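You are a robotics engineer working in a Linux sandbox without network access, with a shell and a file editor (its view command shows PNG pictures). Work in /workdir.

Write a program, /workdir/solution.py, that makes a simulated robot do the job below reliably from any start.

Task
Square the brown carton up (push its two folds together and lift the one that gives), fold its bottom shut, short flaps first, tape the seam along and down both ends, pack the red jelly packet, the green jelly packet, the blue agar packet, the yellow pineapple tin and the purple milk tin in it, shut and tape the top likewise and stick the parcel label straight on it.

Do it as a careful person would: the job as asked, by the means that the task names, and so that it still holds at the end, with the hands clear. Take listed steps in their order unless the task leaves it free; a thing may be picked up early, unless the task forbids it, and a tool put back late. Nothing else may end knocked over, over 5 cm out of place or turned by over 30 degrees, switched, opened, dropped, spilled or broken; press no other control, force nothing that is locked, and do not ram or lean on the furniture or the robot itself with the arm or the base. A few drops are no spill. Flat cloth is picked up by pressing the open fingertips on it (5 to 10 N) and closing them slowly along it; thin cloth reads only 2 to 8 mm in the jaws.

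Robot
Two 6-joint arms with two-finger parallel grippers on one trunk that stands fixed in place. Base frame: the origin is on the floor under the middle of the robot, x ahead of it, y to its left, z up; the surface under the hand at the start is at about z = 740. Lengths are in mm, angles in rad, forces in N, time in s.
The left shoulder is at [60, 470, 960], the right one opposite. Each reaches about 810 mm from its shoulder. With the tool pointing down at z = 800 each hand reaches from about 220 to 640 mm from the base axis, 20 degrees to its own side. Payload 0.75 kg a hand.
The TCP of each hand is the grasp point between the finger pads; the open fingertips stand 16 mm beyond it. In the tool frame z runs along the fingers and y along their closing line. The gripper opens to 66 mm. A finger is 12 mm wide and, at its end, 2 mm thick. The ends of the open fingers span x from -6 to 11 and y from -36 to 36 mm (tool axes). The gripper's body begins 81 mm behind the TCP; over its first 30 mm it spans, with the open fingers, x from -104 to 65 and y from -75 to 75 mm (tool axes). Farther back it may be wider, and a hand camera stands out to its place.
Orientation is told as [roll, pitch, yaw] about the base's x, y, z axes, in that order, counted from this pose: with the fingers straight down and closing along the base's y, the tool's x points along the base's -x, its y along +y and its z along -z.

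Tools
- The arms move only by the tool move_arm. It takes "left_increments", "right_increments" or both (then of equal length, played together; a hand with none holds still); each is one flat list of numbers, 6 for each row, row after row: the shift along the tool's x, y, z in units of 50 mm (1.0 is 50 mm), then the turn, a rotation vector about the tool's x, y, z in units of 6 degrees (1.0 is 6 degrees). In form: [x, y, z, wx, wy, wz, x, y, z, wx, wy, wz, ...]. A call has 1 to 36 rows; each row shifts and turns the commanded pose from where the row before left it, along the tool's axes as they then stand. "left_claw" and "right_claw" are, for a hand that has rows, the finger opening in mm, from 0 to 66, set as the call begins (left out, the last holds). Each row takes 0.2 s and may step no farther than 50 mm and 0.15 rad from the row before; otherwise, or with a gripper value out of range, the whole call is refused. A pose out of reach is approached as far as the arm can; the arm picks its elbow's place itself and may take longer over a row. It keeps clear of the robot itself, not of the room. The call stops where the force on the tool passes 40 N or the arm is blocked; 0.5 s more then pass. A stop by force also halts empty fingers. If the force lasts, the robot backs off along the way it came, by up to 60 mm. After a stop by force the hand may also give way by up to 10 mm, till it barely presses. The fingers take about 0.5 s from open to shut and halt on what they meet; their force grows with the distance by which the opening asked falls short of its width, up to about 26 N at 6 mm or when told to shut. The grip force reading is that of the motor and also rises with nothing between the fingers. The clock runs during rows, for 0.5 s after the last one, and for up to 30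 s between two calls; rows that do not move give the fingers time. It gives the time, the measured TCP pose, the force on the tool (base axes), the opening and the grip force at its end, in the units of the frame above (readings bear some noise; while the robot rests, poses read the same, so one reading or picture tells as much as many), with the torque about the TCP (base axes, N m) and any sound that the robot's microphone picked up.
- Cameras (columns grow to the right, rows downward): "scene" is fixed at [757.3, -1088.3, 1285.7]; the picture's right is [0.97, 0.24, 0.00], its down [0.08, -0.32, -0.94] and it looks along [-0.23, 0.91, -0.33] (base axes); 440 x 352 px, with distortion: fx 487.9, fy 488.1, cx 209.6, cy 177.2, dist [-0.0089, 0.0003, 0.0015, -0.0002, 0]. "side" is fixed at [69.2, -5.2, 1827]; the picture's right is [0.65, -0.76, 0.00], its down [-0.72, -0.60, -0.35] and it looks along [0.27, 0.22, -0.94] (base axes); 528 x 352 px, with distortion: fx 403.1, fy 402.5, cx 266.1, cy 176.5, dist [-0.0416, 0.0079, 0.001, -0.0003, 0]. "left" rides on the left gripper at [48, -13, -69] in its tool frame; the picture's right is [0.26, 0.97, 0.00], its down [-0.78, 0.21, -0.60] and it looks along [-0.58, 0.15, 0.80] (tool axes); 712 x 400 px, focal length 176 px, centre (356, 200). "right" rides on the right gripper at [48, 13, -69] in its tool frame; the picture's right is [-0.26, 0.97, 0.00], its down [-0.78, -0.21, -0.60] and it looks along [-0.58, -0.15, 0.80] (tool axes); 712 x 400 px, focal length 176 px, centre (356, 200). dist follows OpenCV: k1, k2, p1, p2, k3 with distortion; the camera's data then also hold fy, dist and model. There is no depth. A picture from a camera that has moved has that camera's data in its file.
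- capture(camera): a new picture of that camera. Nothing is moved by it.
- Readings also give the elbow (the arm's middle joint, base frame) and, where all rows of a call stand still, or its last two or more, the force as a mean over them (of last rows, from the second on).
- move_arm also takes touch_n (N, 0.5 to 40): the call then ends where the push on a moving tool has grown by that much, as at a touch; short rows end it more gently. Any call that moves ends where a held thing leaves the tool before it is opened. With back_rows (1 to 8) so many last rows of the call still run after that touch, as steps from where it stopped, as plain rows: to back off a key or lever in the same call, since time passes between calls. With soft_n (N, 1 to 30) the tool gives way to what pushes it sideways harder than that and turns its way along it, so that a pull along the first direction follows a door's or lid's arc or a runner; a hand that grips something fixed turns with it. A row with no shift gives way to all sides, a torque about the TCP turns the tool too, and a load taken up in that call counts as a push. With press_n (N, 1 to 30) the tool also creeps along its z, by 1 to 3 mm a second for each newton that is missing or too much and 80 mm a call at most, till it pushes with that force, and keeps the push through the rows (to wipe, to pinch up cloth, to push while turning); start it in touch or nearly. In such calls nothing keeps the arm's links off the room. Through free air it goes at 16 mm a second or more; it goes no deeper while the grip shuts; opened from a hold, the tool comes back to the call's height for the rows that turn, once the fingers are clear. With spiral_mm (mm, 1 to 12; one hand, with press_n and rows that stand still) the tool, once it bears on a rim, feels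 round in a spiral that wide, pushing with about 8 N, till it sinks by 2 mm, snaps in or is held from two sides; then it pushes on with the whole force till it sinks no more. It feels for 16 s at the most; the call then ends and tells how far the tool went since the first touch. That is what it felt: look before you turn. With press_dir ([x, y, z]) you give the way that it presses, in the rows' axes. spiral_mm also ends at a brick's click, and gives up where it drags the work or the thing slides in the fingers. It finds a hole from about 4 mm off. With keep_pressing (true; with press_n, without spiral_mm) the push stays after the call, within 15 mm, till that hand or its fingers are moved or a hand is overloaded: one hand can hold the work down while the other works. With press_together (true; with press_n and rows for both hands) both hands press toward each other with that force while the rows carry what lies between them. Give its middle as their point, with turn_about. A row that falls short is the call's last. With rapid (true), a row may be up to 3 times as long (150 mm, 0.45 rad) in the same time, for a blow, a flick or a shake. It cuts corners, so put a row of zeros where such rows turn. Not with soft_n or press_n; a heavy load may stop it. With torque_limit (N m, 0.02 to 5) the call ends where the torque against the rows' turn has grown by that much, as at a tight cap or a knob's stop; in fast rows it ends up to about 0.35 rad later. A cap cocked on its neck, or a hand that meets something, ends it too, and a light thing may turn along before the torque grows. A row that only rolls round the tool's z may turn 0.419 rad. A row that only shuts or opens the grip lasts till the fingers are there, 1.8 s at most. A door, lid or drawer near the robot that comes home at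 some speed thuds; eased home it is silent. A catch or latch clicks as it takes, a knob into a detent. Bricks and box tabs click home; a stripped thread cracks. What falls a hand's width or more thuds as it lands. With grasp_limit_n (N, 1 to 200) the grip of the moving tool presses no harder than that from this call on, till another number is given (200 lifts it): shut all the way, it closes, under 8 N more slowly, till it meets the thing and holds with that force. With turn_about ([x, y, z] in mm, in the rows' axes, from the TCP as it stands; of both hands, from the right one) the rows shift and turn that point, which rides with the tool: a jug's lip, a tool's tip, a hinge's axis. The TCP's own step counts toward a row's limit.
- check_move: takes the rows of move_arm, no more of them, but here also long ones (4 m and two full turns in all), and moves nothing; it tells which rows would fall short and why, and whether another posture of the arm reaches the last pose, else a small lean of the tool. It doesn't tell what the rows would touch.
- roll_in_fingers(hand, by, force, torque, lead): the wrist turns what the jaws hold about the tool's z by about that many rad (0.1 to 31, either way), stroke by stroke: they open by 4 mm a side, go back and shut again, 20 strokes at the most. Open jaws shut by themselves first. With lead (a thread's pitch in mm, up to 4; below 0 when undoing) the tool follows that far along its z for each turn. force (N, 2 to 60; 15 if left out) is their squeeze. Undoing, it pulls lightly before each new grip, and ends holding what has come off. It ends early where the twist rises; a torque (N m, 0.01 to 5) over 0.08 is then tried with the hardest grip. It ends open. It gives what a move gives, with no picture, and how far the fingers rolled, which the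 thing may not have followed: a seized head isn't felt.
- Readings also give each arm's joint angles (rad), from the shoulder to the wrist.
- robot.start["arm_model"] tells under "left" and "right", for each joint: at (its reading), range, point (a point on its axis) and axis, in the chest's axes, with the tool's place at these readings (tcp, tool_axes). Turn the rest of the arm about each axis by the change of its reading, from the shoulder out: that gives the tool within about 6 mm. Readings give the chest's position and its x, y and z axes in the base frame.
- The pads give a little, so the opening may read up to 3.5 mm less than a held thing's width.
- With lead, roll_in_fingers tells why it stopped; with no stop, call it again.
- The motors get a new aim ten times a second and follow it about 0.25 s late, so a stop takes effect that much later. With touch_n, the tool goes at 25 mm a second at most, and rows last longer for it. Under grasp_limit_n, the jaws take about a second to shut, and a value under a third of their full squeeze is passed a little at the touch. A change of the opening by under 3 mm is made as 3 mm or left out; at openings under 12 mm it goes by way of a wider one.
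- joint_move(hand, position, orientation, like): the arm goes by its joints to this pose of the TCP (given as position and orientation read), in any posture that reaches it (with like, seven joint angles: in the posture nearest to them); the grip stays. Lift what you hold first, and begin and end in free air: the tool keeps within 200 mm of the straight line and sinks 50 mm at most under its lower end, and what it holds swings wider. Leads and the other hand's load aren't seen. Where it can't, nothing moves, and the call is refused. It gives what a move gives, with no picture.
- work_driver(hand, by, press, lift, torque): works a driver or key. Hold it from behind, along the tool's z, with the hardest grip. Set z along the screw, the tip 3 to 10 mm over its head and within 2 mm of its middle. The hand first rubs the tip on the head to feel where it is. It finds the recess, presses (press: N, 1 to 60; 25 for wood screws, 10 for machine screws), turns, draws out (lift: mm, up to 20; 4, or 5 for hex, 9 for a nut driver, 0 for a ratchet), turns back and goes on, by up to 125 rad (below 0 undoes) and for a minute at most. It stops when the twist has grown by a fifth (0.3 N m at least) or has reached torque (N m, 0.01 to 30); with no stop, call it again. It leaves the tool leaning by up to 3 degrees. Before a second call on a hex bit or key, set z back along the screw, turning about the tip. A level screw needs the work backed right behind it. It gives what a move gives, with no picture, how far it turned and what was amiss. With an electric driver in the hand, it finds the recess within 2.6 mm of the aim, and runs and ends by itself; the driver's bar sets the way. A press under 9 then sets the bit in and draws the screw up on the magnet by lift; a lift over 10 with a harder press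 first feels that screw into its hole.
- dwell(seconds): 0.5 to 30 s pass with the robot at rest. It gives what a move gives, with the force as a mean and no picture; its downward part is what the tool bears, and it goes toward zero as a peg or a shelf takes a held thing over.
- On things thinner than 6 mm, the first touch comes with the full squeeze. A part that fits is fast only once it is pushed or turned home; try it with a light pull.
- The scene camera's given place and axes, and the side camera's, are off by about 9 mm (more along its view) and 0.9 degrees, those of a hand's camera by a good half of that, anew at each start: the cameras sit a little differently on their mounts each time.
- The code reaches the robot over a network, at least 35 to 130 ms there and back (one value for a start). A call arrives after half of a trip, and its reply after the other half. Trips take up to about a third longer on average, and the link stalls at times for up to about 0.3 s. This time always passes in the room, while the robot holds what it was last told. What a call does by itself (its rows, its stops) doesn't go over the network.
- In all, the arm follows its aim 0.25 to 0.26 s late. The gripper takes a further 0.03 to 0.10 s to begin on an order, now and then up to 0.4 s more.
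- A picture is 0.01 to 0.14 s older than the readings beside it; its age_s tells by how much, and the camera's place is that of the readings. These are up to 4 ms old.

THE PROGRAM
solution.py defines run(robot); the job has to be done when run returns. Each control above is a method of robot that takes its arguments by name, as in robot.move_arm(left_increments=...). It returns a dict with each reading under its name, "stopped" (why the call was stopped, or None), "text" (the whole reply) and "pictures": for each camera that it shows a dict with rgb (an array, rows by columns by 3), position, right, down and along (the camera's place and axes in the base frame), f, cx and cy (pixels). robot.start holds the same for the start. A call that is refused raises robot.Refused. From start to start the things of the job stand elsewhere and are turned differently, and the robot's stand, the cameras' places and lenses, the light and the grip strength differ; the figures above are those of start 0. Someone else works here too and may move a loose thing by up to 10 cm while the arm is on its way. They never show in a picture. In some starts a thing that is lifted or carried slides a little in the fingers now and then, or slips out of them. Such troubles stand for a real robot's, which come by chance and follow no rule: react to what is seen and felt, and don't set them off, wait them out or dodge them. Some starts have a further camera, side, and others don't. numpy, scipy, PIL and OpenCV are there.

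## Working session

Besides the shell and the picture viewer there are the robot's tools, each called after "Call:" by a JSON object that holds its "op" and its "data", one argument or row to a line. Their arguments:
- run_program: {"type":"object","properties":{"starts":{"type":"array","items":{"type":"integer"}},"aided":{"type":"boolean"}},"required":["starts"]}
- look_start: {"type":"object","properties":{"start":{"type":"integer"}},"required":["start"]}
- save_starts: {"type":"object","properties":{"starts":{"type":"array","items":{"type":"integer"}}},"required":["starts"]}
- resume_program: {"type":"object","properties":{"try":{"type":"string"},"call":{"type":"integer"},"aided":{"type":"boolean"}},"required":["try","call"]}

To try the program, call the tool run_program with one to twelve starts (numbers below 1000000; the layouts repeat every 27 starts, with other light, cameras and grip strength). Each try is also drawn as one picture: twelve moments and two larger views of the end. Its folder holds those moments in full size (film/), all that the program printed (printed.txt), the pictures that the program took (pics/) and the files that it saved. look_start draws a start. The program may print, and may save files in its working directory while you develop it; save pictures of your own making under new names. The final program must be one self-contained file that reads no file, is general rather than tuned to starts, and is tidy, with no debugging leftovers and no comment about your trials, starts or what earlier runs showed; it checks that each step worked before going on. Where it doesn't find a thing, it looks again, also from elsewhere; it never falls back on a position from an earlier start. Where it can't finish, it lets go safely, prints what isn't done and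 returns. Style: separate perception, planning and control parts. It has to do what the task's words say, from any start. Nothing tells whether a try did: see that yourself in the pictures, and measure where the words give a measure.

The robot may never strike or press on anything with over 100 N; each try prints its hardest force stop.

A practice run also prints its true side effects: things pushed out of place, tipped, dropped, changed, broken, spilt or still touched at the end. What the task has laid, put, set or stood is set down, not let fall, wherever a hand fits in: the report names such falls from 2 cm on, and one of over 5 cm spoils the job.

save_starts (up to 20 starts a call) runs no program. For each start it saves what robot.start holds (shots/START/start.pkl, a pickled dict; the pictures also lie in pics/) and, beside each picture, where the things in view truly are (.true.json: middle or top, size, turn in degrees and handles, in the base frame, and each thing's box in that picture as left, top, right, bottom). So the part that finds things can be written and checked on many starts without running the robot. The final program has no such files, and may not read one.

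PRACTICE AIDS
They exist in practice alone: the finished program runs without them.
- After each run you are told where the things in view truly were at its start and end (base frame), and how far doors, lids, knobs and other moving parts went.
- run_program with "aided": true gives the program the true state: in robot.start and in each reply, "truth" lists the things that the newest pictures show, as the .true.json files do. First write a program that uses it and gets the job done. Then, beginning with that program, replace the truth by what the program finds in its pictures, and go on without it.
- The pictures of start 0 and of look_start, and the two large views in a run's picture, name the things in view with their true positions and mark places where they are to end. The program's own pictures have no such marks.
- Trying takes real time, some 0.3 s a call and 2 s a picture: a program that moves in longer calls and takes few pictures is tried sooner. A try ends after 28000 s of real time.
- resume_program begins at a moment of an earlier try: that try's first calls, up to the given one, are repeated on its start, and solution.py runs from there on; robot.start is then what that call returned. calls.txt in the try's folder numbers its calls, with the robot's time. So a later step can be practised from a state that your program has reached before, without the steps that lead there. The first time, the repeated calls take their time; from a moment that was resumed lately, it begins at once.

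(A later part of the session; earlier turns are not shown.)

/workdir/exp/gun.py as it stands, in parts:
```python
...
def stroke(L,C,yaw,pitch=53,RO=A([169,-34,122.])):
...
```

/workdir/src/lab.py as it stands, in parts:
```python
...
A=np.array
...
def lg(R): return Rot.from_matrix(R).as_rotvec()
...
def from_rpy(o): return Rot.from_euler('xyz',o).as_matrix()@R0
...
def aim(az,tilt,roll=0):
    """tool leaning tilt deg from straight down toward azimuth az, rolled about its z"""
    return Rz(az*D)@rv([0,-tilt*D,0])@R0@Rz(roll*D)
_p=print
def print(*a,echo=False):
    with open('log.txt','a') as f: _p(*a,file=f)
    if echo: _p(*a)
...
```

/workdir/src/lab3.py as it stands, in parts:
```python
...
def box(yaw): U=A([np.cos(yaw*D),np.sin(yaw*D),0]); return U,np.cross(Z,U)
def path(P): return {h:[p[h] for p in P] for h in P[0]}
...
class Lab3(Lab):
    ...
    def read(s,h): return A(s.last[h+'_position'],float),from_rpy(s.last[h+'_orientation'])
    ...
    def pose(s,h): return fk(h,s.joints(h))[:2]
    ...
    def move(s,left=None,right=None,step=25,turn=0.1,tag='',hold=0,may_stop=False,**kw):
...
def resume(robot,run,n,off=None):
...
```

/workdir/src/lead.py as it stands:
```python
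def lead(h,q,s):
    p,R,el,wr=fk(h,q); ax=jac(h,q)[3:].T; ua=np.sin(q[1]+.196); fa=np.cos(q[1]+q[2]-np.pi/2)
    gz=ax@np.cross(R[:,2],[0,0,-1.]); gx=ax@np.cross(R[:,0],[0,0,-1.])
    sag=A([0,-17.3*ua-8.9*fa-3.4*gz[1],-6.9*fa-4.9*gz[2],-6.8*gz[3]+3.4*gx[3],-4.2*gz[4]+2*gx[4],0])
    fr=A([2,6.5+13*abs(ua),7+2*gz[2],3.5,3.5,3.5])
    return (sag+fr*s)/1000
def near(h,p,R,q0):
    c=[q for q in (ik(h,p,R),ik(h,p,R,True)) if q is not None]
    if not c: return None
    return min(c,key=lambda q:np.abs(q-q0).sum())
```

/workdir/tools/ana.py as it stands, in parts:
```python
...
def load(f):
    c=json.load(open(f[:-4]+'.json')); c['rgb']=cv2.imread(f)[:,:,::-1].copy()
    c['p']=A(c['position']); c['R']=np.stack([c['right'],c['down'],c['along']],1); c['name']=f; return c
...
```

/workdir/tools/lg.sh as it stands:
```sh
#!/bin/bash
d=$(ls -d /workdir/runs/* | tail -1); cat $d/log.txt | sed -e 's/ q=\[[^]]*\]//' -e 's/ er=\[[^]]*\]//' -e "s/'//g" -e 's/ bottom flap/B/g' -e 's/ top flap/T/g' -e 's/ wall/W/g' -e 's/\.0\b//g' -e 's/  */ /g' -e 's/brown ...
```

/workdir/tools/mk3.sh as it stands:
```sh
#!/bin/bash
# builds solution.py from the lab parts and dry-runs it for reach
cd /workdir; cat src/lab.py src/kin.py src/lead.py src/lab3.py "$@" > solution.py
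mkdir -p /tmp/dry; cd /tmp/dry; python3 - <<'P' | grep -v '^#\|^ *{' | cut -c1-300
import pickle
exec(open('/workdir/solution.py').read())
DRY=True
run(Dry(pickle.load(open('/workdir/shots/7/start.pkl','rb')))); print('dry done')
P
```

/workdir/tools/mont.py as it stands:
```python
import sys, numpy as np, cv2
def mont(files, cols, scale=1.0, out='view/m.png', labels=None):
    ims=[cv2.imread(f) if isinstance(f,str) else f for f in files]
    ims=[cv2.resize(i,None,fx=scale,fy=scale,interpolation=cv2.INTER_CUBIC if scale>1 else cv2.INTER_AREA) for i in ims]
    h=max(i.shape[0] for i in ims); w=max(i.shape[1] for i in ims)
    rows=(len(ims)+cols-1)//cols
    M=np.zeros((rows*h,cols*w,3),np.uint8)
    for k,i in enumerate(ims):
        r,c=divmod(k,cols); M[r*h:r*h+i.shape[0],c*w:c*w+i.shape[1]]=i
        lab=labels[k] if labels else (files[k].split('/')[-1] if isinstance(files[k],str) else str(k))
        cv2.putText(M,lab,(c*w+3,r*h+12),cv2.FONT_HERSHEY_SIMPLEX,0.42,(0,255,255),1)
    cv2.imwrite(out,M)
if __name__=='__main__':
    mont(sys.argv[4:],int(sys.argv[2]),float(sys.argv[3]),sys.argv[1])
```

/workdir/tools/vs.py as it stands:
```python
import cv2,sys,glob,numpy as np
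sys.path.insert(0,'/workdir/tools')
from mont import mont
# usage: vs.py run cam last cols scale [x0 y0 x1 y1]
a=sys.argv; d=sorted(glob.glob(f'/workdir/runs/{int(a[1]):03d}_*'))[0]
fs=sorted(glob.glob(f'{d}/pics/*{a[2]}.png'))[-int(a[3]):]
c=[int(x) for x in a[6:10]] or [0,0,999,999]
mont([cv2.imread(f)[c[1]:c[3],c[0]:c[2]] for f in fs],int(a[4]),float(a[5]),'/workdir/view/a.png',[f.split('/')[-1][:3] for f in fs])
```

```bash
cd /workdir; tools/lg.sh | cut -c1-300 | sed -e 's/box .*T/T/' -e 's/\(T -\?[0-9]*\.[0-9][0-9]\)[0-9]*/\1/'; python3 tools/vs.py 48 scene 12 6 1.4 180 70 370 240
```

```text
#115 r p=[ 611 -230 973] e=[-2. -0.7 4.7] F=[-9 0 -1] g=22/27 
#116 r p=[ 613 -231 948] e=[-0.1 -1. 4. ] F=[0 0 2] g=22/27 heard:rip
 roller [ 94.6 -1.2 923.1] lean 92 (hand 91.4) side -0.2 T 0.39
#118 r p=[ 610 -230 960] e=[-2. -1.6 0.9] F=[10 0 -6] g=22/27 
 roller [ 94.9 0.2 922.2] lean 88.5 (hand 87.7) side 0.6 T 0.53
#120 r p=[ 608 -228 974] e=[-2.3 -2.1 1.1] F=[10 0 -4] g=22/27 
 roller [ 93.7 -0.7 920.9] lean 84.2 (hand 83.6) side 0.5 T 0.56
#122 r p=[ 629 -252 962] e=[-2.1 1.2 2.7] F=[ 13 1 -10] g=22/27 heard:snap
 roller [131.6 -1.2 889.4] lean 78.7 (hand 78.9) side -0 T -0.40
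#124 r p=[ 621 -243 963] e=[-1.5 -1.6 3.3] F=[14 -2 -8] g=22/27 heard:rip
 roller [122.4 -0.1 888.1] lean 78.1 (hand 79.2) side 0.4 T -0.57
#126 r p=[ 621 -242 964] e=[-2. -0.6 4.2] F=[15 -3 -8] g=22/27 heard:rip
 roller [122.7 0. 885.4] lean 76.9 (hand 79.2) side 0.4 T -0.74
#128 r p=[ 621 -242 922] e=[-2. 0. 2.7] F=[-4 -5 -1] g=22/27 heard:rip
 roller [121.9 1.1 843.4] lean 76.9 (hand 79.8) side 0.7 T -0.86
#130 r p=[ 609 -227 955] e=[-4. 2.7 1.7] F=[14 -2 -9] g=22/27 
 roller [121.2 2.2 843.1] lean 66.6 (hand 70.2) side 0.9 T -0.55
#132 r p=[ 599 -213 982] e=[-4.8 3.8 3.8] F=[14 -2 -8] g=22/27 
 roller [121.9 3.3 844.5] lean 58.4 (hand 62.1) side 1.3 T -0.56
#134 r p=[ 587 -198 1003] e=[-4.2 3.5 2.9] F=[13 -2 -6] g=22/27 
 roller [122.7 2.1 845.5] lean 50.4 (hand 54.5) side 0.8 T -0.61
#136 r p=[ 572 -179 1022] e=[-5.6 5.4 2.6] F=[13 1 -5] g=22/27 
 roller [123.1 3.1 846. ] lean 42.2 (hand 46.8) side 0.9 T -0.59
#138 r p=[ 562 -167 1034] e=[-4.7 2.7 2.2] F=[ 7 -2 -7] g=22/28 heard:snap
 roller [124.3 2.3 848.2] lean 36.8 (hand 41.5) side 1.2 T -0.55
#140 r p=[ 552 -153 1049] e=[-2.6 1.1 7. ] F=[13 0 -3] g=22/26 
 roller [127.4 2.3 853.3] lean 30.8 (hand 35.3) side 0.9 T -0.51
#142 r p=[ 602 -219 1017] e=[-0.8 -2.9 6.6] F=[-10 -2 -4] g=22/27 
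 roller [166.8 2.8 843.9] lean 44 (hand 48.9) side 1.3 T -0.50
#144 r p=[ 650 -282 1027] e=[-2. -2.6 6.8] F=[-12 0 -5] g=22/27 
 roller [246. 1.6 853.9] lean 44 (hand 48.6) side 1.3 T -0.31
```

View /workdir/view/a.png

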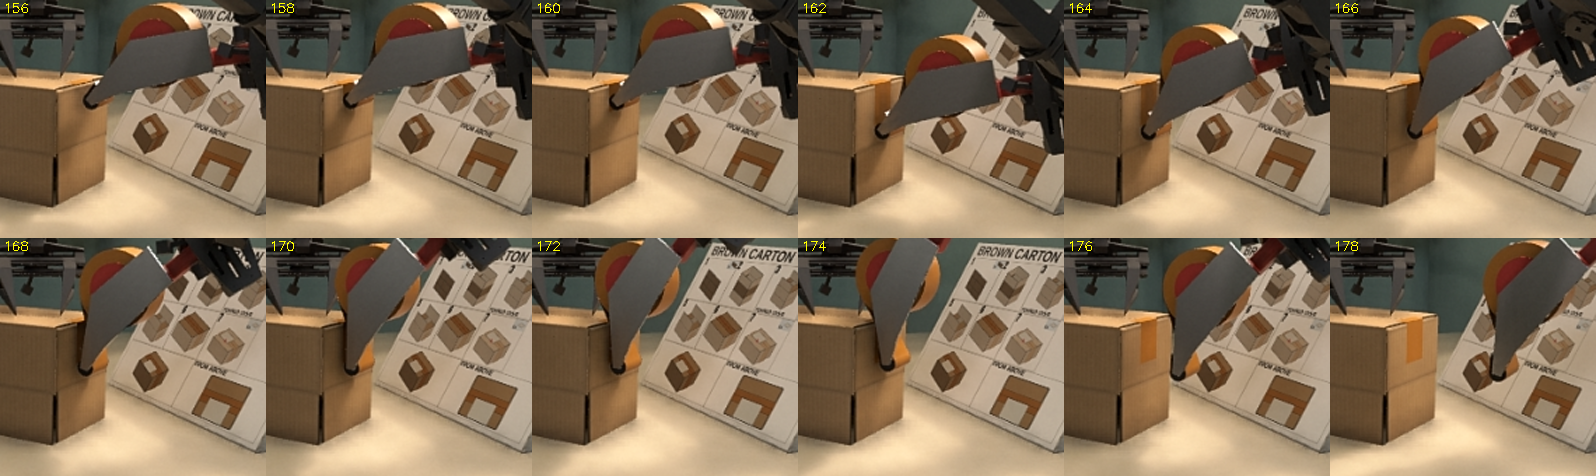

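```bash
cd /workdir; cat > exp/g14.py <<'E'
DRY=False
def job(robot):
    L=resume(robot,44,114)
    C=A([422,8,0.]); yaw=-52; U,V=box(yaw)
    at,lk=stroke(L,C,yaw)
    L.move(right=at(-130,852,0,v=-8),step=5)
    L.move(right=at(-121,852,0,fu=5.5,v=-7),step=5,hold=6); lk('scene')
    L.move(right=at(-121,865,0,fu=5.5,v=-7),step=4,hold=6); lk('scene')
    L.move(right=at(-121,880,0,fu=5.5,v=-7),step=4,hold=6); lk('scene')
    L.move(right=at(-121,895,0,fu=5.5,v=-7),step=4,hold=6); lk('scene')
    L.move(right=[at(-135,895,3),at(-135,940,15),at(-90,945,18,v=-60),at(-60,960,15,v=-170)]); lk('scene','right')
E
tools/mk3.sh exp/gun.py exp/g14.py
```

```text
dry done
```

Call:
{"op": "resume_program", "data": {
  "try": "044_start7",
  "call": 114,
  "aided": true
}}

```text
start 7: the program ran to its end; ended at 182 s after 10 calls; force stops 1, the hardest at 40 N; side effects: pc carton back bottom is still touched; pc carton front bottom is still touched; pc gun is still touched; picture: runs/049_start7/film.png
truly, at the start (base frame, mm): brown carton middle [440.0, -13.0, 742.0], turned -96.0 degrees; red jelly packet middle [299.0, 198.0, 755.0], turned -99.0 degrees; brown carton inside top [401.0, -9.0, 818.0], turned -96.0 degrees; green jelly packet middle [414.0, 221.0, 755.0], turned -92.0 degrees; blue agar packet middle [407.0, 323.0, 752.0], turned -88.0 degrees; yellow pineapple tin middle [320.0, 332.0, 758.0], turned -97.0 degrees; purple milk tin middle [369.0, -496.0, 757.0], turned -90.0 degrees; parcel label middle [583.0, 287.0, 815.0], turned -105.0 degrees; brown carton back bottom flap middle [341.0, -153.0, 751.0], turned to 0.0 degrees (shut 90.0, open 0.0); brown carton front bottom flap middle [357.0, -4.0, 742.0], turned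 to 0.0 degrees (shut 90.0, open 0.0); brown carton left bottom flap middle [364.0, 26.0, 748.0], turned to 0.0 degrees (shut 90.0, open 0.0); brown carton back wall middle [425.0, -162.0, 751.0], turned to 178.0 degrees (shut 90.0, open 0.0); brown carton right bottom flap middle [342.0, -183.0, 744.0], turned to -0.0 degrees (shut 90.0, open 0.0); brown carton left wall middle [444.0, 17.0, 748.0], turned to 2.0 degrees (shut 90.0, open 0.0); brown carton right wall middle [421.0, -192.0, 744.0], turned to 2.0 degrees (shut 90.0, open 0.0); brown carton back top flap middle [508.0, -171.0, 751.0], turned to 0.0 degrees (shut 90.0, open 0.0)
truly, at the end (base frame, mm): brown carton middle [361.0, -39.0, 861.0], turned -52.0 degrees; red jelly packet middle [299.0, 198.0, 755.0], turned -99.0 degrees; brown carton inside top [422.0, 8.0, 901.0], turned -52.0 degrees; green jelly packet middle [414.0, 221.0, 755.0], turned -92.0 degrees; blue agar packet middle [407.0, 323.0, 752.0], turned -88.0 degrees; yellow pineapple tin middle [320.0, 332.0, 758.0], turned -97.0 degrees; purple milk tin middle [369.0, -496.0, 757.0], turned -90.0 degrees; parcel label middle [583.0, 287.0, 815.0], turned -105.0 degrees; brown carton back bottom flap middle [454.0, 30.0, 907.0], turned to 89.8 degrees (shut 90.0, open 0.0); brown carton right bottom flap middle [465.0, -46.0, 903.0], turned to 89.7 degrees (shut 90.0, open 0.0); brown carton front bottom flap middle [392.0, -15.0, 907.0], turned to 89.7 degrees (shut 90.0, open 0.0); brown carton left bottom flap middle [380.0, 61.0, 903.0], turned to 89.7 degrees (shut 90.0, open 0.0); red tape gun middle [318.0, 141.0, 1022.0], turned 146.0 degrees; brown carton back wall middle [484.0, 54.0, 861.0], turned to 91.0 degrees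 (shut 90.0, open 0.0); brown carton right wall middle [489.0, -77.0, 861.0], turned to 89.0 degrees (shut 90.0, open 0.0); brown carton left wall middle [357.0, 92.0, 861.0], turned to 89.0 degrees (shut 90.0, open 0.0)
truly, parts that move: brown carton back bottom flap turns from 90 (shut) to 0 (open) degrees: 0 at the start, 0 to 90.3 on the way, 89.8 at the end; brown carton front bottom flap turns from 90 (shut) to 0 (open) degrees: 0 at the start, 0 to 90.3 on the way, 89.7 at the end; brown carton left bottom flap turns from 90 (shut) to 0 (open) degrees: 0 at the start, 0 to 90.3 on the way, 89.7 at the end; brown carton back wall turns from 90 (shut) to 0 (open) degrees: 178 at the start, 91 to 178 on the way, 91 at the end; brown carton right bottom flap turns from 90 (shut) to 0 (open) degrees: -0 at the start, -0 to 90.2 on the way, 89.7 at the end; brown carton left wall turns from 90 (shut) to 0 (open) degrees: 2 at the start, 2 to 89 on the way, 89 at the end; brown carton right wall turns from 90 (shut) to 0 (open) degrees: 2 at the start, 2 to 89 on the way, 89 at the end; brown carton back top flap turns from 90 (shut) to 0 (open) degrees: 0 at the start, 0 to 0 on the way, 0 at the end
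FAULT stopped in row 6 (right hand): the force on the tool passed its limit at 40 N (the readings are from after the stop); the commanded pose is now the measured one
```

```bash
cd /workdir; sed -i 's|$| |' /dev/null; cat > tools/lg2.sh <<'E'
#!/bin/bash
/workdir/tools/lg.sh | cut -c1-300 | sed -e 's/box .*T/T/' -e 's/\(T -\?[0-9]*\.[0-9][0-9]\)[0-9]*/\1/'
E
chmod +x tools/lg2.sh; tools/lg2.sh
```

```text
#115 r p=[ 314 135 1065] e=[-4.5 0.2 4.2] F=[ 2 3 -3] g=22/27 
#116 r p=[ 328 124 1060] e=[ 3.1 -4.9 -0.4] F=[ 0 15 -5] g=22/27 
 roller [-120.7 -4.5 848.9] lean 1.2 (hand -1.4) side 0.3 T 0.70
#118 r p=[ 329 123 1075] e=[ 4.6 -5. 1.9] F=[-4 -1 -9] g=22/27 
 roller [-122.3 -0.2 864.3] lean 2 (hand -1.5) side 1.1 T 0.64
#120 r p=[ 329 123 1091] e=[ 5.1 -5.4 2.3] F=[ -6 -11 -9] g=22/27 
 roller [-119.1 0.1 880.9] lean 1.3 (hand -1.6) side 1.2 T 0.63
#122 r p=[ 329 123 1106] e=[ 5. -5.9 3. ] F=[ -7 -12 -10] g=22/27 
 roller [-120.9 0.2 895.5] lean 1.8 (hand -1.5) side 1.6 T 0.69
#124 r p=[ 342 122 1088] e=[ 74.2 185.4 -82. ] F=[ -3 -11 -8] g=22/27 stopped in row 6 (right hand): the force on the tool passed its limit at 40 N (the reading
FAULT stopped in row 6 (right hand): the force on the tool passed its limit at 40 N (the readings are from after the stop); the commanded pose is now the measured onesed: couldn't edit /dev/null: not a regular file
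```

```bash
cd /workdir; cat > /tmp/tz.py <<'E'
import sys,pickle,glob,numpy as np
exec(open('/workdir/src/lab.py').read())
for run in sys.argv[1:]:
    f=open(sorted(glob.glob(f'/workdir/runs/{int(run):03d}_*'))[0]+'/state.pkl','rb'); last=None
    while True:
        try: k,c,r=pickle.load(f)
        except EOFError: break
        if r['time']==last: continue
        last=r['time']; R=from_rpy(r['right_orientation']); T=R.T@A(r['right_wrist_torque'])
        _p(run,k,r['time'],np.round(T,2).tolist(),r['right_force'],r.get('heard'),r['right_finger_gap'],np.round(r['right_joint angles'],2).tolist())
E
python3 /tmp/tz.py 44 47 49 | cut -c1-170; python3 /tmp/tz.py 45 48 | head -20 | cut -c1-170
```

```text
44 112 161.2 [0.03, -0.29, -0.08] [-3.8, -0.7, -7.4] None 21.7 [0.27, -0.58, 0.0, 2.49, -0.18, 0.45, 0.24]
44 113 168.4 [-0.12, -0.07, -0.01] [-3.4, -14.8, -8.6] None 21.7 [1.3, 0.61, 0.0, 0.91, -0.63, 0.89, 0.9]
44 115 170.4 [-0.14, 0.22, 0.44] [-1.0, 3.2, -0.8] None 21.7 [1.29, 0.62, 0.0, 0.91, -0.66, 0.92, 0.87]
44 117 172.1 [-0.61, 0.01, 0.71] [-2.7, 4.2, -0.9] None 22.0 [1.29, 0.62, 0.0, 0.91, -0.68, 0.92, 0.86]
44 119 174.0 [-0.36, -0.18, 0.59] [-0.1, 10.5, -6.6] None 22.4 [1.25, 0.58, 0.0, 0.89, -0.6, 0.94, 0.8]
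44 121 177.8 [-0.57, -0.08, 0.62] [4.4, 17.0, -1.0] None 22.0 [1.2, 0.48, 0.0, 0.94, -0.45, 0.92, 0.76]
47 114 168.4 [-0.12, -0.07, -0.01] [-3.4, -14.8, -8.6] None 21.7 [1.3, 0.61, 0.0, 0.91, -0.63, 0.89, 0.9]
47 115 170.9 [-0.59, 0.01, 0.7] [-4.6, -12.1, -7.2] None 22.0 [1.32, 0.71, 0.0, 0.77, -0.71, 1.03, 0.83]
47 117 173.1 [-0.65, 0.11, 0.75] [-3.4, 0.4, -2.5] None 23.2 [1.31, 0.71, 0.0, 0.77, -0.72, 1.03, 0.79]
47 119 176.4 [-0.37, -0.22, 0.34] [-5.7, -13.4, -9.5] None 23.2 [1.31, 0.71, 0.0, 0.68, -0.68, 1.09, 0.73]
47 121 179.6 [-0.29, -0.21, 0.32] [1.0, 8.2, -8.4] None 23.2 [1.29, 0.69, 0.0, 0.65, -0.62, 1.1, 0.69]
47 123 185.1 [-0.26, -0.08, 0.11] [3.2, 9.7, -0.8] rip 21.7 [1.22, 0.52, 0.0, 0.86, -0.48, 0.97, 0.75]
47 125 187.8 [-0.23, 0.03, 0.61] [3.2, 19.7, 0.2] rip 22.4 [1.18, 0.44, 0.0, 1.01, -0.43, 0.89, 0.76]
49 114 168.4 [-0.12, -0.07, -0.01] [-3.4, -14.8, -8.6] None 21.7 [1.3, 0.61, 0.0, 0.91, -0.63, 0.89, 0.9]
49 115 169.5 [-0.19, -0.09, 0.04] [1.9, 2.8, -3.4] None 21.7 [1.32, 0.62, 0.0, 0.91, -0.67, 0.93, 0.9]
49 116 171.8 [-0.35, 0.11, 0.61] [0.4, 14.6, -5.3] None 22.0 [1.29, 0.59, 0.0, 0.96, -0.68, 0.91, 0.89]
49 118 174.5 [-0.4, -0.19, 0.51] [-4.2, -1.1, -8.6] None 22.0 [1.29, 0.59, 0.0, 0.92, -0.66, 0.94, 0.85]
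49 120 177.2 [-0.44, -0.2, 0.47] [-5.9, -11.2, -9.4] None 22.0 [1.29, 0.6, 0.0, 0.86, -0.64, 0.98, 0.81]
49 122 179.9 [-0.42, -0.16, 0.56] [-6.9, -11.8, -10.3] None 22.0 [1.29, 0.61, 0.0, 0.79, -0.62, 1.03, 0.77]
49 124 181.7 [-0.08, -0.12, -0.08] [-3.3, -10.6, -7.5] None 21.7 [1.23, 0.6, 0.0, 0.84, -0.45, 0.95, 0.76]
45 112 161.2 [0.03, -0.29, -0.08] [-3.8, -0.7, -7.4] None 21.7 [0.27, -0.58, 0.0, 2.49, -0.18, 0.45, 0.24]
45 113 166.0 [0.42, -0.1, -0.34] [0.9, 0.5, -0.6] None 21.7 [0.12, 0.62, 0.0, 1.4, 1.66, 1.2, -0.61]
45 115 168.8 [-0.08, -0.05, 0.37] [-0.2, 0.0, 3.0] rip 21.7 [0.12, 0.66, 0.0, 1.43, 1.69, 1.2, -0.67]
45 117 171.7 [-0.39, 0.13, 0.35] [11.3, 2.1, -3.2] None 21.7 [0.15, 0.56, 0.0, 1.44, 1.59, 1.12, -0.67]
45 119 174.6 [-0.4, 0.04, 0.33] [8.3, 1.1, -1.9] None 21.7 [0.19, 0.48, 0.0, 1.44, 1.48, 1.03, -0.64]
45 121 177.5 [-0.36, 0.14, 0.31] [2.0, 1.1, -4.1] None 21.7 [0.24, 0.4, 0.0, 1.44, 1.35, 0.95, -0.6]
45 123 180.4 [-0.24, 0.22, 0.22] [4.3, 0.4, -2.9] None 21.7 [0.31, 0.33, 0.0, 1.43, 1.19, 0.86, -0.53]
45 125 183.4 [-0.17, 0.12, 0.16] [2.3, 0.7, -4.6] None 21.7 [0.39, 0.28, 0.0, 1.41, 1.01, 0.79, -0.43]
45 127 186.3 [-0.09, 0.16, 0.05] [3.1, 1.0, -3.6] None 21.7 [0.48, 0.24, 0.0, 1.4, 0.79, 0.72, -0.31]
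48 114 166.0 [0.42, -0.1, -0.34] [0.9, 0.5, -0.6] None 21.7 [0.12, 0.62, 0.0, 1.4, 1.66, 1.2, -0.61]
48 115 167.4 [0.41, -0.06, -0.38] [-8.8, -0.3, -0.7] None 21.7 [0.09, 0.78, 0.0, 1.38, 1.81, 1.33, -0.61]
48 116 170.2 [-0.18, 0.18, 0.37] [-0.4, -0.3, 1.8] rip 21.7 [0.09, 0.83, 0.0, 1.36, 1.82, 1.34, -0.65]
48 118 172.7 [-0.39, 0.13, 0.38] [9.6, -0.1, -5.7] None 21.7 [0.09, 0.78, 0.0, 1.39, 1.78, 1.3, -0.66]
48 120 175.2 [-0.41, 0.15, 0.4] [10.1, -0.2, -4.2] None 21.7 [0.09, 0.73, 0.0, 1.4, 1.73, 1.26, -0.67]
48 122 178.2 [0.21, 0.26, -0.34] [13.1, 0.9, -9.8] snap 21.7 [0.04, 0.8, 0.0, 1.27, 1.64, 1.27, -0.65]
48 124 180.9 [0.32, 0.25, -0.47] [14.4, -2.3, -8.5] rip 21.7 [0.06, 0.77, 0.0, 1.33, 1.66, 1.25, -0.67]
48 126 183.0 [0.45, 0.03, -0.6] [14.6, -3.4, -8.4] rip 21.7 [0.06, 0.76, 0.0, 1.33, 1.66, 1.25, -0.68]
48 128 185.7 [0.71, -0.03, -0.54] [-3.8, -4.7, -1.0] rip 22.0 [0.07, 0.85, 0.0, 1.33, 1.7, 1.26, -0.75]
48 130 188.4 [0.27, 0.03, -0.5] [14.0, -1.7, -8.8] None 22.0 [0.1, 0.71, 0.0, 1.4, 1.6, 1.15, -0.78]
48 132 190.8 [0.25, -0.03, -0.52] [14.0, -1.7, -7.8] None 22.0 [0.15, 0.6, 0.0, 1.44, 1.52, 1.06, -0.78]
```

```bash
cd /workdir; cat > exp/g15.py <<'E'
DRY=False
def job(robot):
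    L=resume(robot,45,114)
    C=A([422,8,0.]); yaw=-52; U,V=box(yaw)
    at,lk=stroke(L,C,yaw)
    def tz(): print('     Tz %.2f'%(A(L.last['right_wrist_torque'])@L.pose('right')[1][:,2]))
    for u,v in ((95,0),(95,9),(50,0)):
        L.move(right=[at(u,945,88,v=v),at(u,928,88,v=v)],step=15); tz()
        for f in (1,2,2.5,3,3.5,4,4.5,5,6):
            L.move(right=at(u,921,88,fz=-f,v=v),step=1.5,hold=3); tz()
            if L.last.get('heard'): break
        lk('scene')
        L.move(right=[at(u,945,85),at(210,945,85),at(110,945,88)]); 
E
tools/mk3.sh exp/gun.py exp/g15.py
```

```text
     Tz 0.00
     Tz 0.00
     Tz 0.00
     Tz 0.00
     Tz 0.00
     Tz 0.00
     Tz 0.00
     Tz 0.00
     Tz 0.00
     Tz 0.00
     Tz 0.00
     Tz 0.00
     Tz 0.00
     Tz 0.00
     Tz 0.00
     Tz 0.00
     Tz 0.00
     Tz 0.00
     Tz 0.00
     Tz 0.00
     Tz 0.00
     Tz 0.00
     Tz 0.00
     Tz 0.00
     Tz 0.00
     Tz 0.00
     Tz 0.00
     Tz 0.00
     Tz 0.00
     Tz 0.00
dry done
```

Call:
{"op": "resume_program", "data": {
  "try": "045_start7",
  "call": 114,
  "aided": true
}}

```text
start 7: the program ran to its end; ended at 217 s after 33 calls; force stops 0; side effects: pc carton back bottom is still touched; pc carton front bottom is still touched; pc gun is still touched; picture: runs/050_start7/film.png
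truly, at the start (base frame, mm): brown carton middle [440.0, -13.0, 742.0], turned -96.0 degrees; red jelly packet middle [299.0, 198.0, 755.0], turned -99.0 degrees; brown carton inside top [401.0, -9.0, 818.0], turned -96.0 degrees; green jelly packet middle [414.0, 221.0, 755.0], turned -92.0 degrees; blue agar packet middle [407.0, 323.0, 752.0], turned -88.0 degrees; yellow pineapple tin middle [320.0, 332.0, 758.0], turned -97.0 degrees; purple milk tin middle [369.0, -496.0, 757.0], turned -90.0 degrees; parcel label middle [583.0, 287.0, 815.0], turned -105.0 degrees; brown carton back bottom flap middle [341.0, -153.0, 751.0], turned to 0.0 degrees (shut 90.0, open 0.0); brown carton front bottom flap middle [357.0, -4.0, 742.0], turned to 0.0 degrees (shut 90.0, open 0.0); brown carton left bottom flap middle [364.0, 26.0, 748.0], turned to 0.0 degrees (shut 90.0, open 0.0); brown carton back wall middle [425.0, -162.0, 751.0], turned to 178.0 degrees (shut 90.0, open 0.0); brown carton right bottom flap middle [342.0, -183.0, 744.0], turned to -0.0 degrees (shut 90.0, open 0.0); brown carton left wall middle [444.0, 17.0, 748.0], turned to 2.0 degrees (shut 90.0, open 0.0); brown carton right wall middle [421.0, -192.0, 744.0], turned to 2.0 degrees (shut 90.0, open 0.0); brown carton back top flap middle [508.0, -171.0, 751.0], turned to 0.0 degrees (shut 90.0, open 0.0)
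truly, at the end (base frame, mm): brown carton middle [361.0, -39.0, 861.0], turned -52.0 degrees; red jelly packet middle [299.0, 198.0, 755.0], turned -99.0 degrees; brown carton inside top [422.0, 9.0, 901.0], turned -52.0 degrees; green jelly packet middle [414.0, 221.0, 755.0], turned -92.0 degrees; blue agar packet middle [407.0, 323.0, 752.0], turned -88.0 degrees; yellow pineapple tin middle [320.0, 332.0, 758.0], turned -97.0 degrees; purple milk tin middle [369.0, -496.0, 757.0], turned -90.0 degrees; parcel label middle [583.0, 287.0, 815.0], turned -105.0 degrees; brown carton back bottom flap middle [454.0, 30.0, 907.0], turned to 90.3 degrees (shut 90.0, open 0.0); brown carton right bottom flap middle [465.0, -46.0, 903.0], turned to 90.3 degrees (shut 90.0, open 0.0); brown carton front bottom flap middle [392.0, -15.0, 907.0], turned to 90.3 degrees (shut 90.0, open 0.0); red tape gun middle [568.0, -186.0, 1003.0], turned 130.0 degrees; brown carton back wall middle [484.0, 54.0, 861.0], turned to 91.0 degrees (shut 90.0, open 0.0); brown carton left bottom flap middle [380.0, 61.0, 903.0], turned to 90.4 degrees (shut 90.0, open 0.0); brown carton right wall middle [489.0, -77.0, 861.0], turned to 89.0 degrees (shut 90.0, open 0.0); brown carton left wall middle [357.0, 92.0, 861.0], turned to 89.0 degrees (shut 90.0, open 0.0)
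truly, parts that move: brown carton back bottom flap turns from 90 (shut) to 0 (open) degrees: 0 at the start, 0 to 90.3 on the way, 90.3 at the end; brown carton front bottom flap turns from 90 (shut) to 0 (open) degrees: 0 at the start, 0 to 90.3 on the way, 90.3 at the end; brown carton left bottom flap turns from 90 (shut) to 0 (open) degrees: 0 at the start, 0 to 90.4 on the way, 90.4 at the end; brown carton back wall turns from 90 (shut) to 0 (open) degrees: 178 at the start, 91 to 178 on the way, 91 at the end; brown carton right bottom flap turns from 90 (shut) to 0 (open) degrees: -0 at the start, -0 to 90.3 on the way, 90.3 at the end; brown carton left wall turns from 90 (shut) to 0 (open) degrees: 2 at the start, 2 to 89 on the way, 89 at the end; brown carton right wall turns from 90 (shut) to 0 (open) degrees: 2 at the start, 2 to 89 on the way, 89 at the end; brown carton back top flap turns from 90 (shut) to 0 (open) degrees: 0 at the start, 0 to 0 on the way, 0 at the end
```

```bash
cd /workdir; tools/lg2.sh | sed -e 's/p=\[[^]]*\]//' -e 's/g=22.2.//' | tr '\n' ' ' | sed -e 's/#/\n#/g'
```

```text
#115 r  e=[-2.6 0.1 2.8] F=[-6 0 -1]    Tz -0.33 
#116 r  e=[-1.9 0. 5.6] F=[-4 0 0]    Tz -0.18 
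#117 r  e=[-1.8 0.1 3.6] F=[-4 1 1]    Tz 0.11 
#118 r  e=[-1.8 0.1 3.1] F=[-6 0 0]    Tz 0.12 
#119 r  e=[-1.3 -1. 3.1] F=[-6 0 2]    Tz 0.24 
#120 r  e=[-1.3 -1. 1.9] F=[-6 0 1]    Tz 0.31 
#121 r  e=[-1.1 -1. 1.1] F=[-2 0 2]    Tz 0.27 
#122 r  e=[-1.1 -1. 1.1] F=[-3 0 1]    Tz 0.36 
#123 r  e=[-1.7 -0.9 0.2] F=[-1 0 1]  heard:rip  Tz 0.41  roller [ 94.7 -1.6 920.2] lean 87.2 (hand 87.3) side 0 T 0.54 
#125 r  e=[-2.9 1.4 3.1] F=[13 0 -9]  heard:snap 
#126 r  e=[-2.3 1.5 4.5] F=[ 1 0 -1]    Tz -0.33 
#127 r  e=[-2.7 1.7 2. ] F=[-3 0 1]    Tz -0.10 
#128 r  e=[-2.3 1.5 1.8] F=[3 0 0]    Tz 0.14 
#129 r  e=[-2.3 1.5 1.8] F=[-2 0 1]    Tz 0.14 
#130 r  e=[-2.3 1.5 1.8] F=[0 1 1]    Tz 0.18 
#131 r  e=[-2.3 1.5 0.6] F=[-2 1 1]    Tz 0.28 
#132 r  e=[-2.4 1.4 0.3] F=[2 0 2]    Tz 0.33 
#133 r  e=[-2.2 0.3 -0. ] F=[2 0 1]    Tz 0.35 
#134 r  e=[-2.5 0.3 -0.6] F=[3 0 1]  heard:rip  Tz 0.44  roller [ 91.6 9. 921.5] lean 87.7 (hand 87.5) side 0.4 T 0.61 
#136 r  e=[-2.7 1.3 4. ] F=[14 1 -9]  heard:snap 
#137 r  e=[-2.2 -0.6 5.5] F=[-1 -1 0]    Tz -0.16 
#138 r  e=[-1.2 -1.8 5.1] F=[ 0 -2 0]    Tz -0.10 
#139 r  e=[-2.4 0.2 3.7] F=[-1 0 0]    Tz -0.00 
#140 r  e=[-2.4 0.3 2.6] F=[-3 -1 1]    Tz 0.11 
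#141 r  e=[-2.6 0.1 1.1] F=[1 0 0]    Tz 0.21 
#142 r  e=[-2.6 0.1 1.1] F=[-1 0 2]    Tz 0.25 
#143 r  e=[-2.3 0.1 0.8] F=[-1 0 2]    Tz 0.29 
#144 r  e=[-2.4 0.1 0.4] F=[-1 0 1]    Tz 0.41 
#145 r  e=[-2.9 -0.1 -1.2] F=[ 2 -2 1]  heard:rip  Tz 0.43  roller [ 46.8 -6.7 923. ] lean 88.4 (hand 87.6) side -1.3 T 0.58 
#147 r  e=[-3.9 2.4 3.8] F=[12 1 -9]  heard:snap 
```

```bash
cd /workdir; cat > exp/g16.py <<'E'
DRY=False
def job(robot):
    L=resume(robot,44,114)
    C=A([422,8,0.]); yaw=-52; U,V=box(yaw)
    at,lk=stroke(L,C,yaw)
    def tip(u,v,z,az,tilt,F=(0,0)): R=aim(az,tilt); return (C+u*U+v*V+z*Z-R@A([0,0,16]),R,F[0]*V+F[1]*Z)
    L.move(right=[at(-138,900,8),at(-135,935,12),at(-92,935,12),at(-92,926,12)],step=8)
    L.move(right=at(-92,921,12,fz=-7),step=3,hold=3); lk('scene')
    L.move(right=[at(-92,922,12),at(-128,922,10),at(-128,900,6),at(-121,895,5,fu=4)],step=5); lk('scene')
    L.move(right=at(-121,850,3,fu=4),step=5); lk('scene')
    L.move(right=[at(-121,900,6,fu=4),at(-121,915,8,fu=1),at(-118,928,10),at(-92,928,12),at(-92,921,12,fz=-7)],step=5); lk('scene')
    L.move(right=at(-50,921,10,fz=-7),step=5); lk('scene')
    L.move(left=[tip(30,0,918,-108,50),tip(30,0,945,-108,50),tip(30,60,945,-108,50),tip(20,58,925,-108,50)],step=12); lk('scene')
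    L.move(left=[tip(20,58,912,-108,50,(0,-18))],left_claw=20,step=4); lk('scene')
    L.move(right=at(30,921,25,fz=-7),step=7); lk('scene')
    L.move(right=at(98,921,60,fz=-7),step=7); lk('scene')
    L.move(right=[at(100,922,62),at(130,922,66),at(130,902,70),at(121,898,70,fu=-7)],step=5); lk('scene')
    L.move(right=at(121,853,70,fu=-7),step=5); lk('scene')
    L.move(right=at(121,853,36,fu=-5),step=5,turn=.05); lk('scene')
    L.move(right=[at(160,853,40),at(200,950,30,v=-100)],step=15); lk('scene')
    L.move(left=[tip(20,58,918,-108,50),tip(20,58,980,-108,50),tip(-200,0,980,-60,55)],left_claw=66); lk('left','scene')
E
tools/mk3.sh exp/gun.py exp/g16.py
```

```text
dry done
```

Call:
{"op": "resume_program", "data": {
  "try": "044_start7",
  "call": 114,
  "aided": true
}}

```text
start 7: the program ran to its end; ended at 227 s after 30 calls; force stops 0; side effects: pc gun is still touched; picture: runs/051_start7/film.png
truly, at the start (base frame, mm): brown carton middle [440.0, -13.0, 742.0], turned -96.0 degrees; red jelly packet middle [299.0, 198.0, 755.0], turned -99.0 degrees; brown carton inside top [401.0, -9.0, 818.0], turned -96.0 degrees; green jelly packet middle [414.0, 221.0, 755.0], turned -92.0 degrees; blue agar packet middle [407.0, 323.0, 752.0], turned -88.0 degrees; yellow pineapple tin middle [320.0, 332.0, 758.0], turned -97.0 degrees; purple milk tin middle [369.0, -496.0, 757.0], turned -90.0 degrees; parcel label middle [583.0, 287.0, 815.0], turned -105.0 degrees; brown carton back bottom flap middle [341.0, -153.0, 751.0], turned to 0.0 degrees (shut 90.0, open 0.0); brown carton front bottom flap middle [357.0, -4.0, 742.0], turned to 0.0 degrees (shut 90.0, open 0.0); brown carton left bottom flap middle [364.0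, 26.0, 748.0], turned to 0.0 degrees (shut 90.0, open 0.0); brown carton back wall middle [425.0, -162.0, 751.0], turned to 178.0 degrees (shut 90.0, open 0.0); brown carton right bottom flap middle [342.0, -183.0, 744.0], turned to -0.0 degrees (shut 90.0, open 0.0); brown carton left wall middle [444.0, 17.0, 748.0], turned to 2.0 degrees (shut 90.0, open 0.0); brown carton right wall middle [421.0, -192.0, 744.0], turned to 2.0 degrees (shut 90.0, open 0.0); brown carton back top flap middle [508.0, -171.0, 751.0], turned to 0.0 degrees (shut 90.0, open 0.0)
truly, at the end (base frame, mm): brown carton middle [361.0, -20.0, 861.0], turned -58.0 degrees; red jelly packet middle [299.0, 198.0, 755.0], turned -99.0 degrees; green jelly packet middle [414.0, 221.0, 755.0], turned -92.0 degrees; blue agar packet middle [407.0, 323.0, 752.0], turned -88.0 degrees; yellow pineapple tin middle [320.0, 332.0, 758.0], turned -97.0 degrees; purple milk tin middle [369.0, -496.0, 757.0], turned -90.0 degrees; parcel label middle [583.0, 287.0, 815.0], turned -105.0 degrees; red tape gun middle [486.0, -231.0, 1092.0], turned 107.0 degrees; brown carton left bottom flap middle [390.0, 78.0, 904.0], turned to 89.1 degrees (shut 90.0, open 0.0); brown carton left wall middle [370.0, 110.0, 861.0], turned to 89.0 degrees (shut 90.0, open 0.0); brown carton front bottom flap middle [392.0, 0.0, 916.0], turned to 76.5 degrees (shut 90.0, open 0.0); brown carton back bottom flap middle [461.0, 40.0, 915.0], turned to 78.7 degrees (shut 90.0, open 0.0); brown carton left top flap middle [370.0, 110.0, 782.0], turned to 0.0 degrees (shut 90.0, open 0.0); brown carton back wall middle [492.0, 60.0, 861.0], turned to 91.0 degrees (shut 90.0, open 0.0); brown carton right bottom flap middle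 [464.0, -38.0, 904.0], turned to 89.2 degrees (shut 90.0, open 0.0); brown carton front top flap middle [361.0, -20.0, 778.0], turned to 0.1 degrees (shut 90.0, open 0.0)
truly, parts that move: brown carton back bottom flap turns from 90 (shut) to 0 (open) degrees: 0 at the start, 0 to 90.3 on the way, 78.7 at the end; brown carton front bottom flap turns from 90 (shut) to 0 (open) degrees: 0 at the start, 0 to 90.3 on the way, 76.5 at the end; brown carton left bottom flap turns from 90 (shut) to 0 (open) degrees: 0 at the start, 0 to 90.4 on the way, 89.1 at the end; brown carton back wall turns from 90 (shut) to 0 (open) degrees: 178 at the start, 91 to 178 on the way, 91 at the end; brown carton right bottom flap turns from 90 (shut) to 0 (open) degrees: -0 at the start, -0 to 90.4 on the way, 89.2 at the end; brown carton left wall turns from 90 (shut) to 0 (open) degrees: 2 at the start, 2 to 89 on the way, 89 at the end; brown carton right wall turns from 90 (shut) to 0 (open) degrees: 2 at the start, 2 to 89 on the way, 89 at the end; brown carton back top flap turns from 90 (shut) to 0 (open) degrees: 0 at the start, 0 to 0 on the way, 0 at the end
```

```bash
cd /workdir; tools/lg.sh | cut -c1-300 | sed -e 's/\(T -\?[0-9]*\.[0-9][0-9]\)[0-9]*/\1/'; python3 - <<'E'
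import cv2,glob,numpy as np
d=sorted(glob.glob('/workdir/runs/*'))[-1]
a=cv2.imread(sorted(glob.glob(d+'/pics/*left.png'))[-1]); b=cv2.imread(sorted(glob.glob(d+'/pics/*scene.png'))[-1])
b=cv2.resize(b[60:260,100:350],(500,400)); cv2.imwrite('/workdir/view/a.png',np.hstack([a[::-1,::-1],b]))
E
```

```text
#115 r p=[ 372 75 1138] e=[-3.1 -0.4 0.8] F=[ 7 14 0] g=22/27 
#116 r p=[ 372 73 1132] e=[-2.8 -2.7 0.4] F=[ 6 12 6] g=22/27 heard:rip
 roller [-90.5 0.8 921. ] lean 11.1 (hand 11.2) side 0.9 box [421.3 8.1] -52 90 [90.3, 90.3] [] T -0.04
#118 r p=[ 339 117 1108] e=[-1.8 -1.4 2.7] F=[ 3 19 0] g=22/27 heard:rip
 roller [-121. 3. 895.3] lean 4.8 (hand 4.1) side 0.8 box [421.3 8.1] -52 90 [90.3, 90.3] [] T 0.49
#120 r p=[ 339 121 1064] e=[ 2.6 -3.5 4. ] F=[-1 3 -1] g=22/27 
 roller [-119.8 6.7 852.2] lean 3.6 (hand 2.3) side 1.4 box [421.3 8.1] -52 90 [90.3, 90.3] [] T 0.52
#122 r p=[ 371 74 1133] e=[-4.2 -1.6 1.6] F=[ 5 12 6] g=22/27 heard:rip
 roller [-95.5 3.2 920.7] lean 12.2 (hand 11.6) side 1.7 box [421.3 8.1] -52 90 [90.3, 90.3] [] T -0.04
#124 r p=[ 380 55 1132] e=[-16.7 7.6 -0. ] F=[ 4 13 5] g=22/27 heard:rip
 roller [-75.4 -3. 920.7] lean 12.1 (hand 11.1) side 1 box [421.3 8.1] -52 90 [90.3, 90.3] [] T 0.32
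#126 l p=[484 38 944] e=[-0.3 -1.7 8.4] F=[15 -9 2] g=65/0 
 roller [-53.6 27.8 931.7] lean 10.5 (hand 10.1) side 14.4 box [425.9 19.5] -58 90 [83.4, 78.7] [] T 0.13
#128 l p=[483 37 926] e=[-1.2 -2.3 3.8] F=[-2 1 26] g=38/0 
 roller [-48.3 26.7 927.7] lean 9.8 (hand 9.6) side 13.9 box [425.9 19.5] -58 90 [90.3, 78.7] [] T -0.09
#130 r p=[ 457 -42 1118] e=[-22. 16.3 -6.7] F=[ 4 10 1] g=22/27 
 roller [-16.8 25.2 922.9] lean 32.1 (hand 26.4) side 11.9 box [424.9 19.5] -58 90 [90.3, 77.6] [] T 0.65
#132 r p=[ 582 -195 1052] e=[-4.8 0.3 -3.1] F=[-9 -1 -2] g=23/27 heard:snap
 roller [ 93.2 41.4 923. ] lean 61.7 (hand 56.3) side 12.1 box [424.9 18.5] -58 90 [90.3, 76.6] [] T 0.04
#134 r p=[ 610 -230 1006] e=[-2.8 -0.5 5. ] F=[14 -5 -7] g=22/27 
 roller [123. 45. 900.] lean 68.5 (hand 70.6) side 12.5 box [424.9 19.5] -58 90 [90.3, 76.5] [] T -0.77
#136 r p=[ 611 -227 964] e=[-2.6 2.9 7.4] F=[ 3 -4 -1] g=22/28 
 roller [123.3 35.9 850.3] lean 66.8 (hand 71.4) side 10.1 box [426.9 21.5] -58 90 [90.3, 76.5] [] T -0.67
#138 r p=[ 552 -156 1045] e=[-6.8 3.4 3.4] F=[ 5 -2 -8] g=23/27 
 roller [129. 30.1 850.1] lean 31.9 (hand 38.1) side 8.9 box [425.9 20.5] -58 90 [90.3, 76.5] [] T -0.38
#140 r p=[ 511 -269 1150] e=[-4.3 -1.8 2.3] F=[10 2 -3] g=23/27 
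 roller [232.5 -61. 944.2] lean 23.7 (hand 29.2) side 8.7 box [425.9 20.5] -58 90 [90.3, 76.5] [] T -0.24
#142 l p=[293 176 989] e=[ 1. -1. -0.1] F=[ 4 -3 -1] g=66/0 
 roller [232.1 -63.8 944.1] lean 24 (hand 29.3) side 8.2 box [425.9 20.5] -58 90 [76.5, 78.7] [] T -0.22
```

View /workdir/view/a.png

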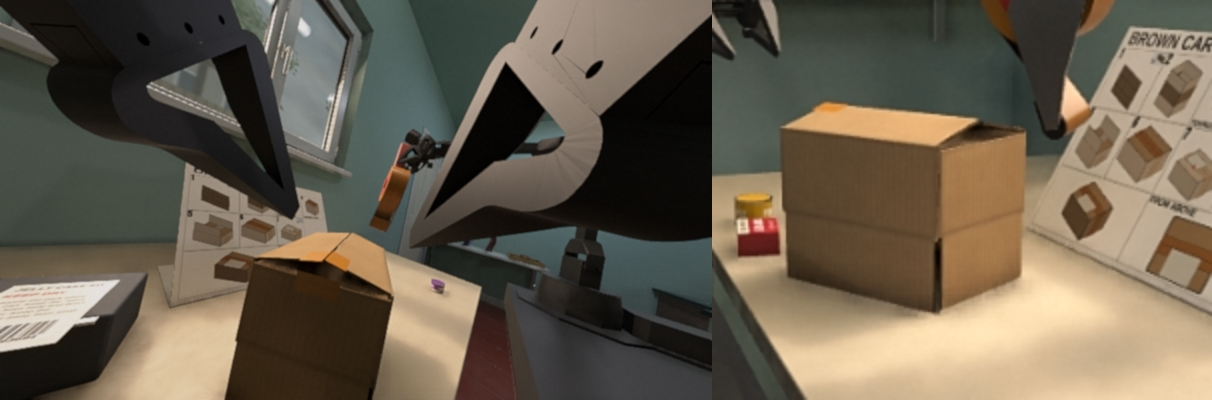

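```bash
cd /workdir; python3 - <<'E'
import cv2,glob,numpy as np,sys
sys.path.insert(0,'tools')
from mont import mont
d=sorted(glob.glob('/workdir/runs/*'))[-1]
fs=sorted(glob.glob(d+'/pics/*scene.png'))[-14:]
mont([cv2.imread(f)[20:200,70:290] for f in fs[4:10]],3,2.0,'view/a.png',[f.split('/')[-1][:3] for f in fs[4:10]])
E
ls runs/051_start7/film; cat runs/051_start7/calls.txt | tail -22 | cut -c1-100
```

```text
00_161s.png
01_169s.png
02_179s.png
03_182s.png
04_190s.png
05_194s.png
06_200s.png
07_206s.png
08_214s.png
09_219s.png
10_227s.png
11_227s.png
123 188.2 s capture
124 190.3 s move_arm
125 190.4 s capture
126 193.5 s move_arm
127 193.6 s capture
128 195.2 s move_arm
129 195.3 s capture
130 200.0 s move_arm
131 200.1 s capture
132 206.2 s move_arm
133 206.2 s capture
134 210.9 s move_arm
135 211.0 s capture
136 213.4 s move_arm
137 213.5 s capture
138 219.2 s move_arm
139 219.3 s capture
140 222.9 s move_arm
141 223.0 s capture
142 226.6 s move_arm
143 226.7 s capture
144 226.8 s capture
```

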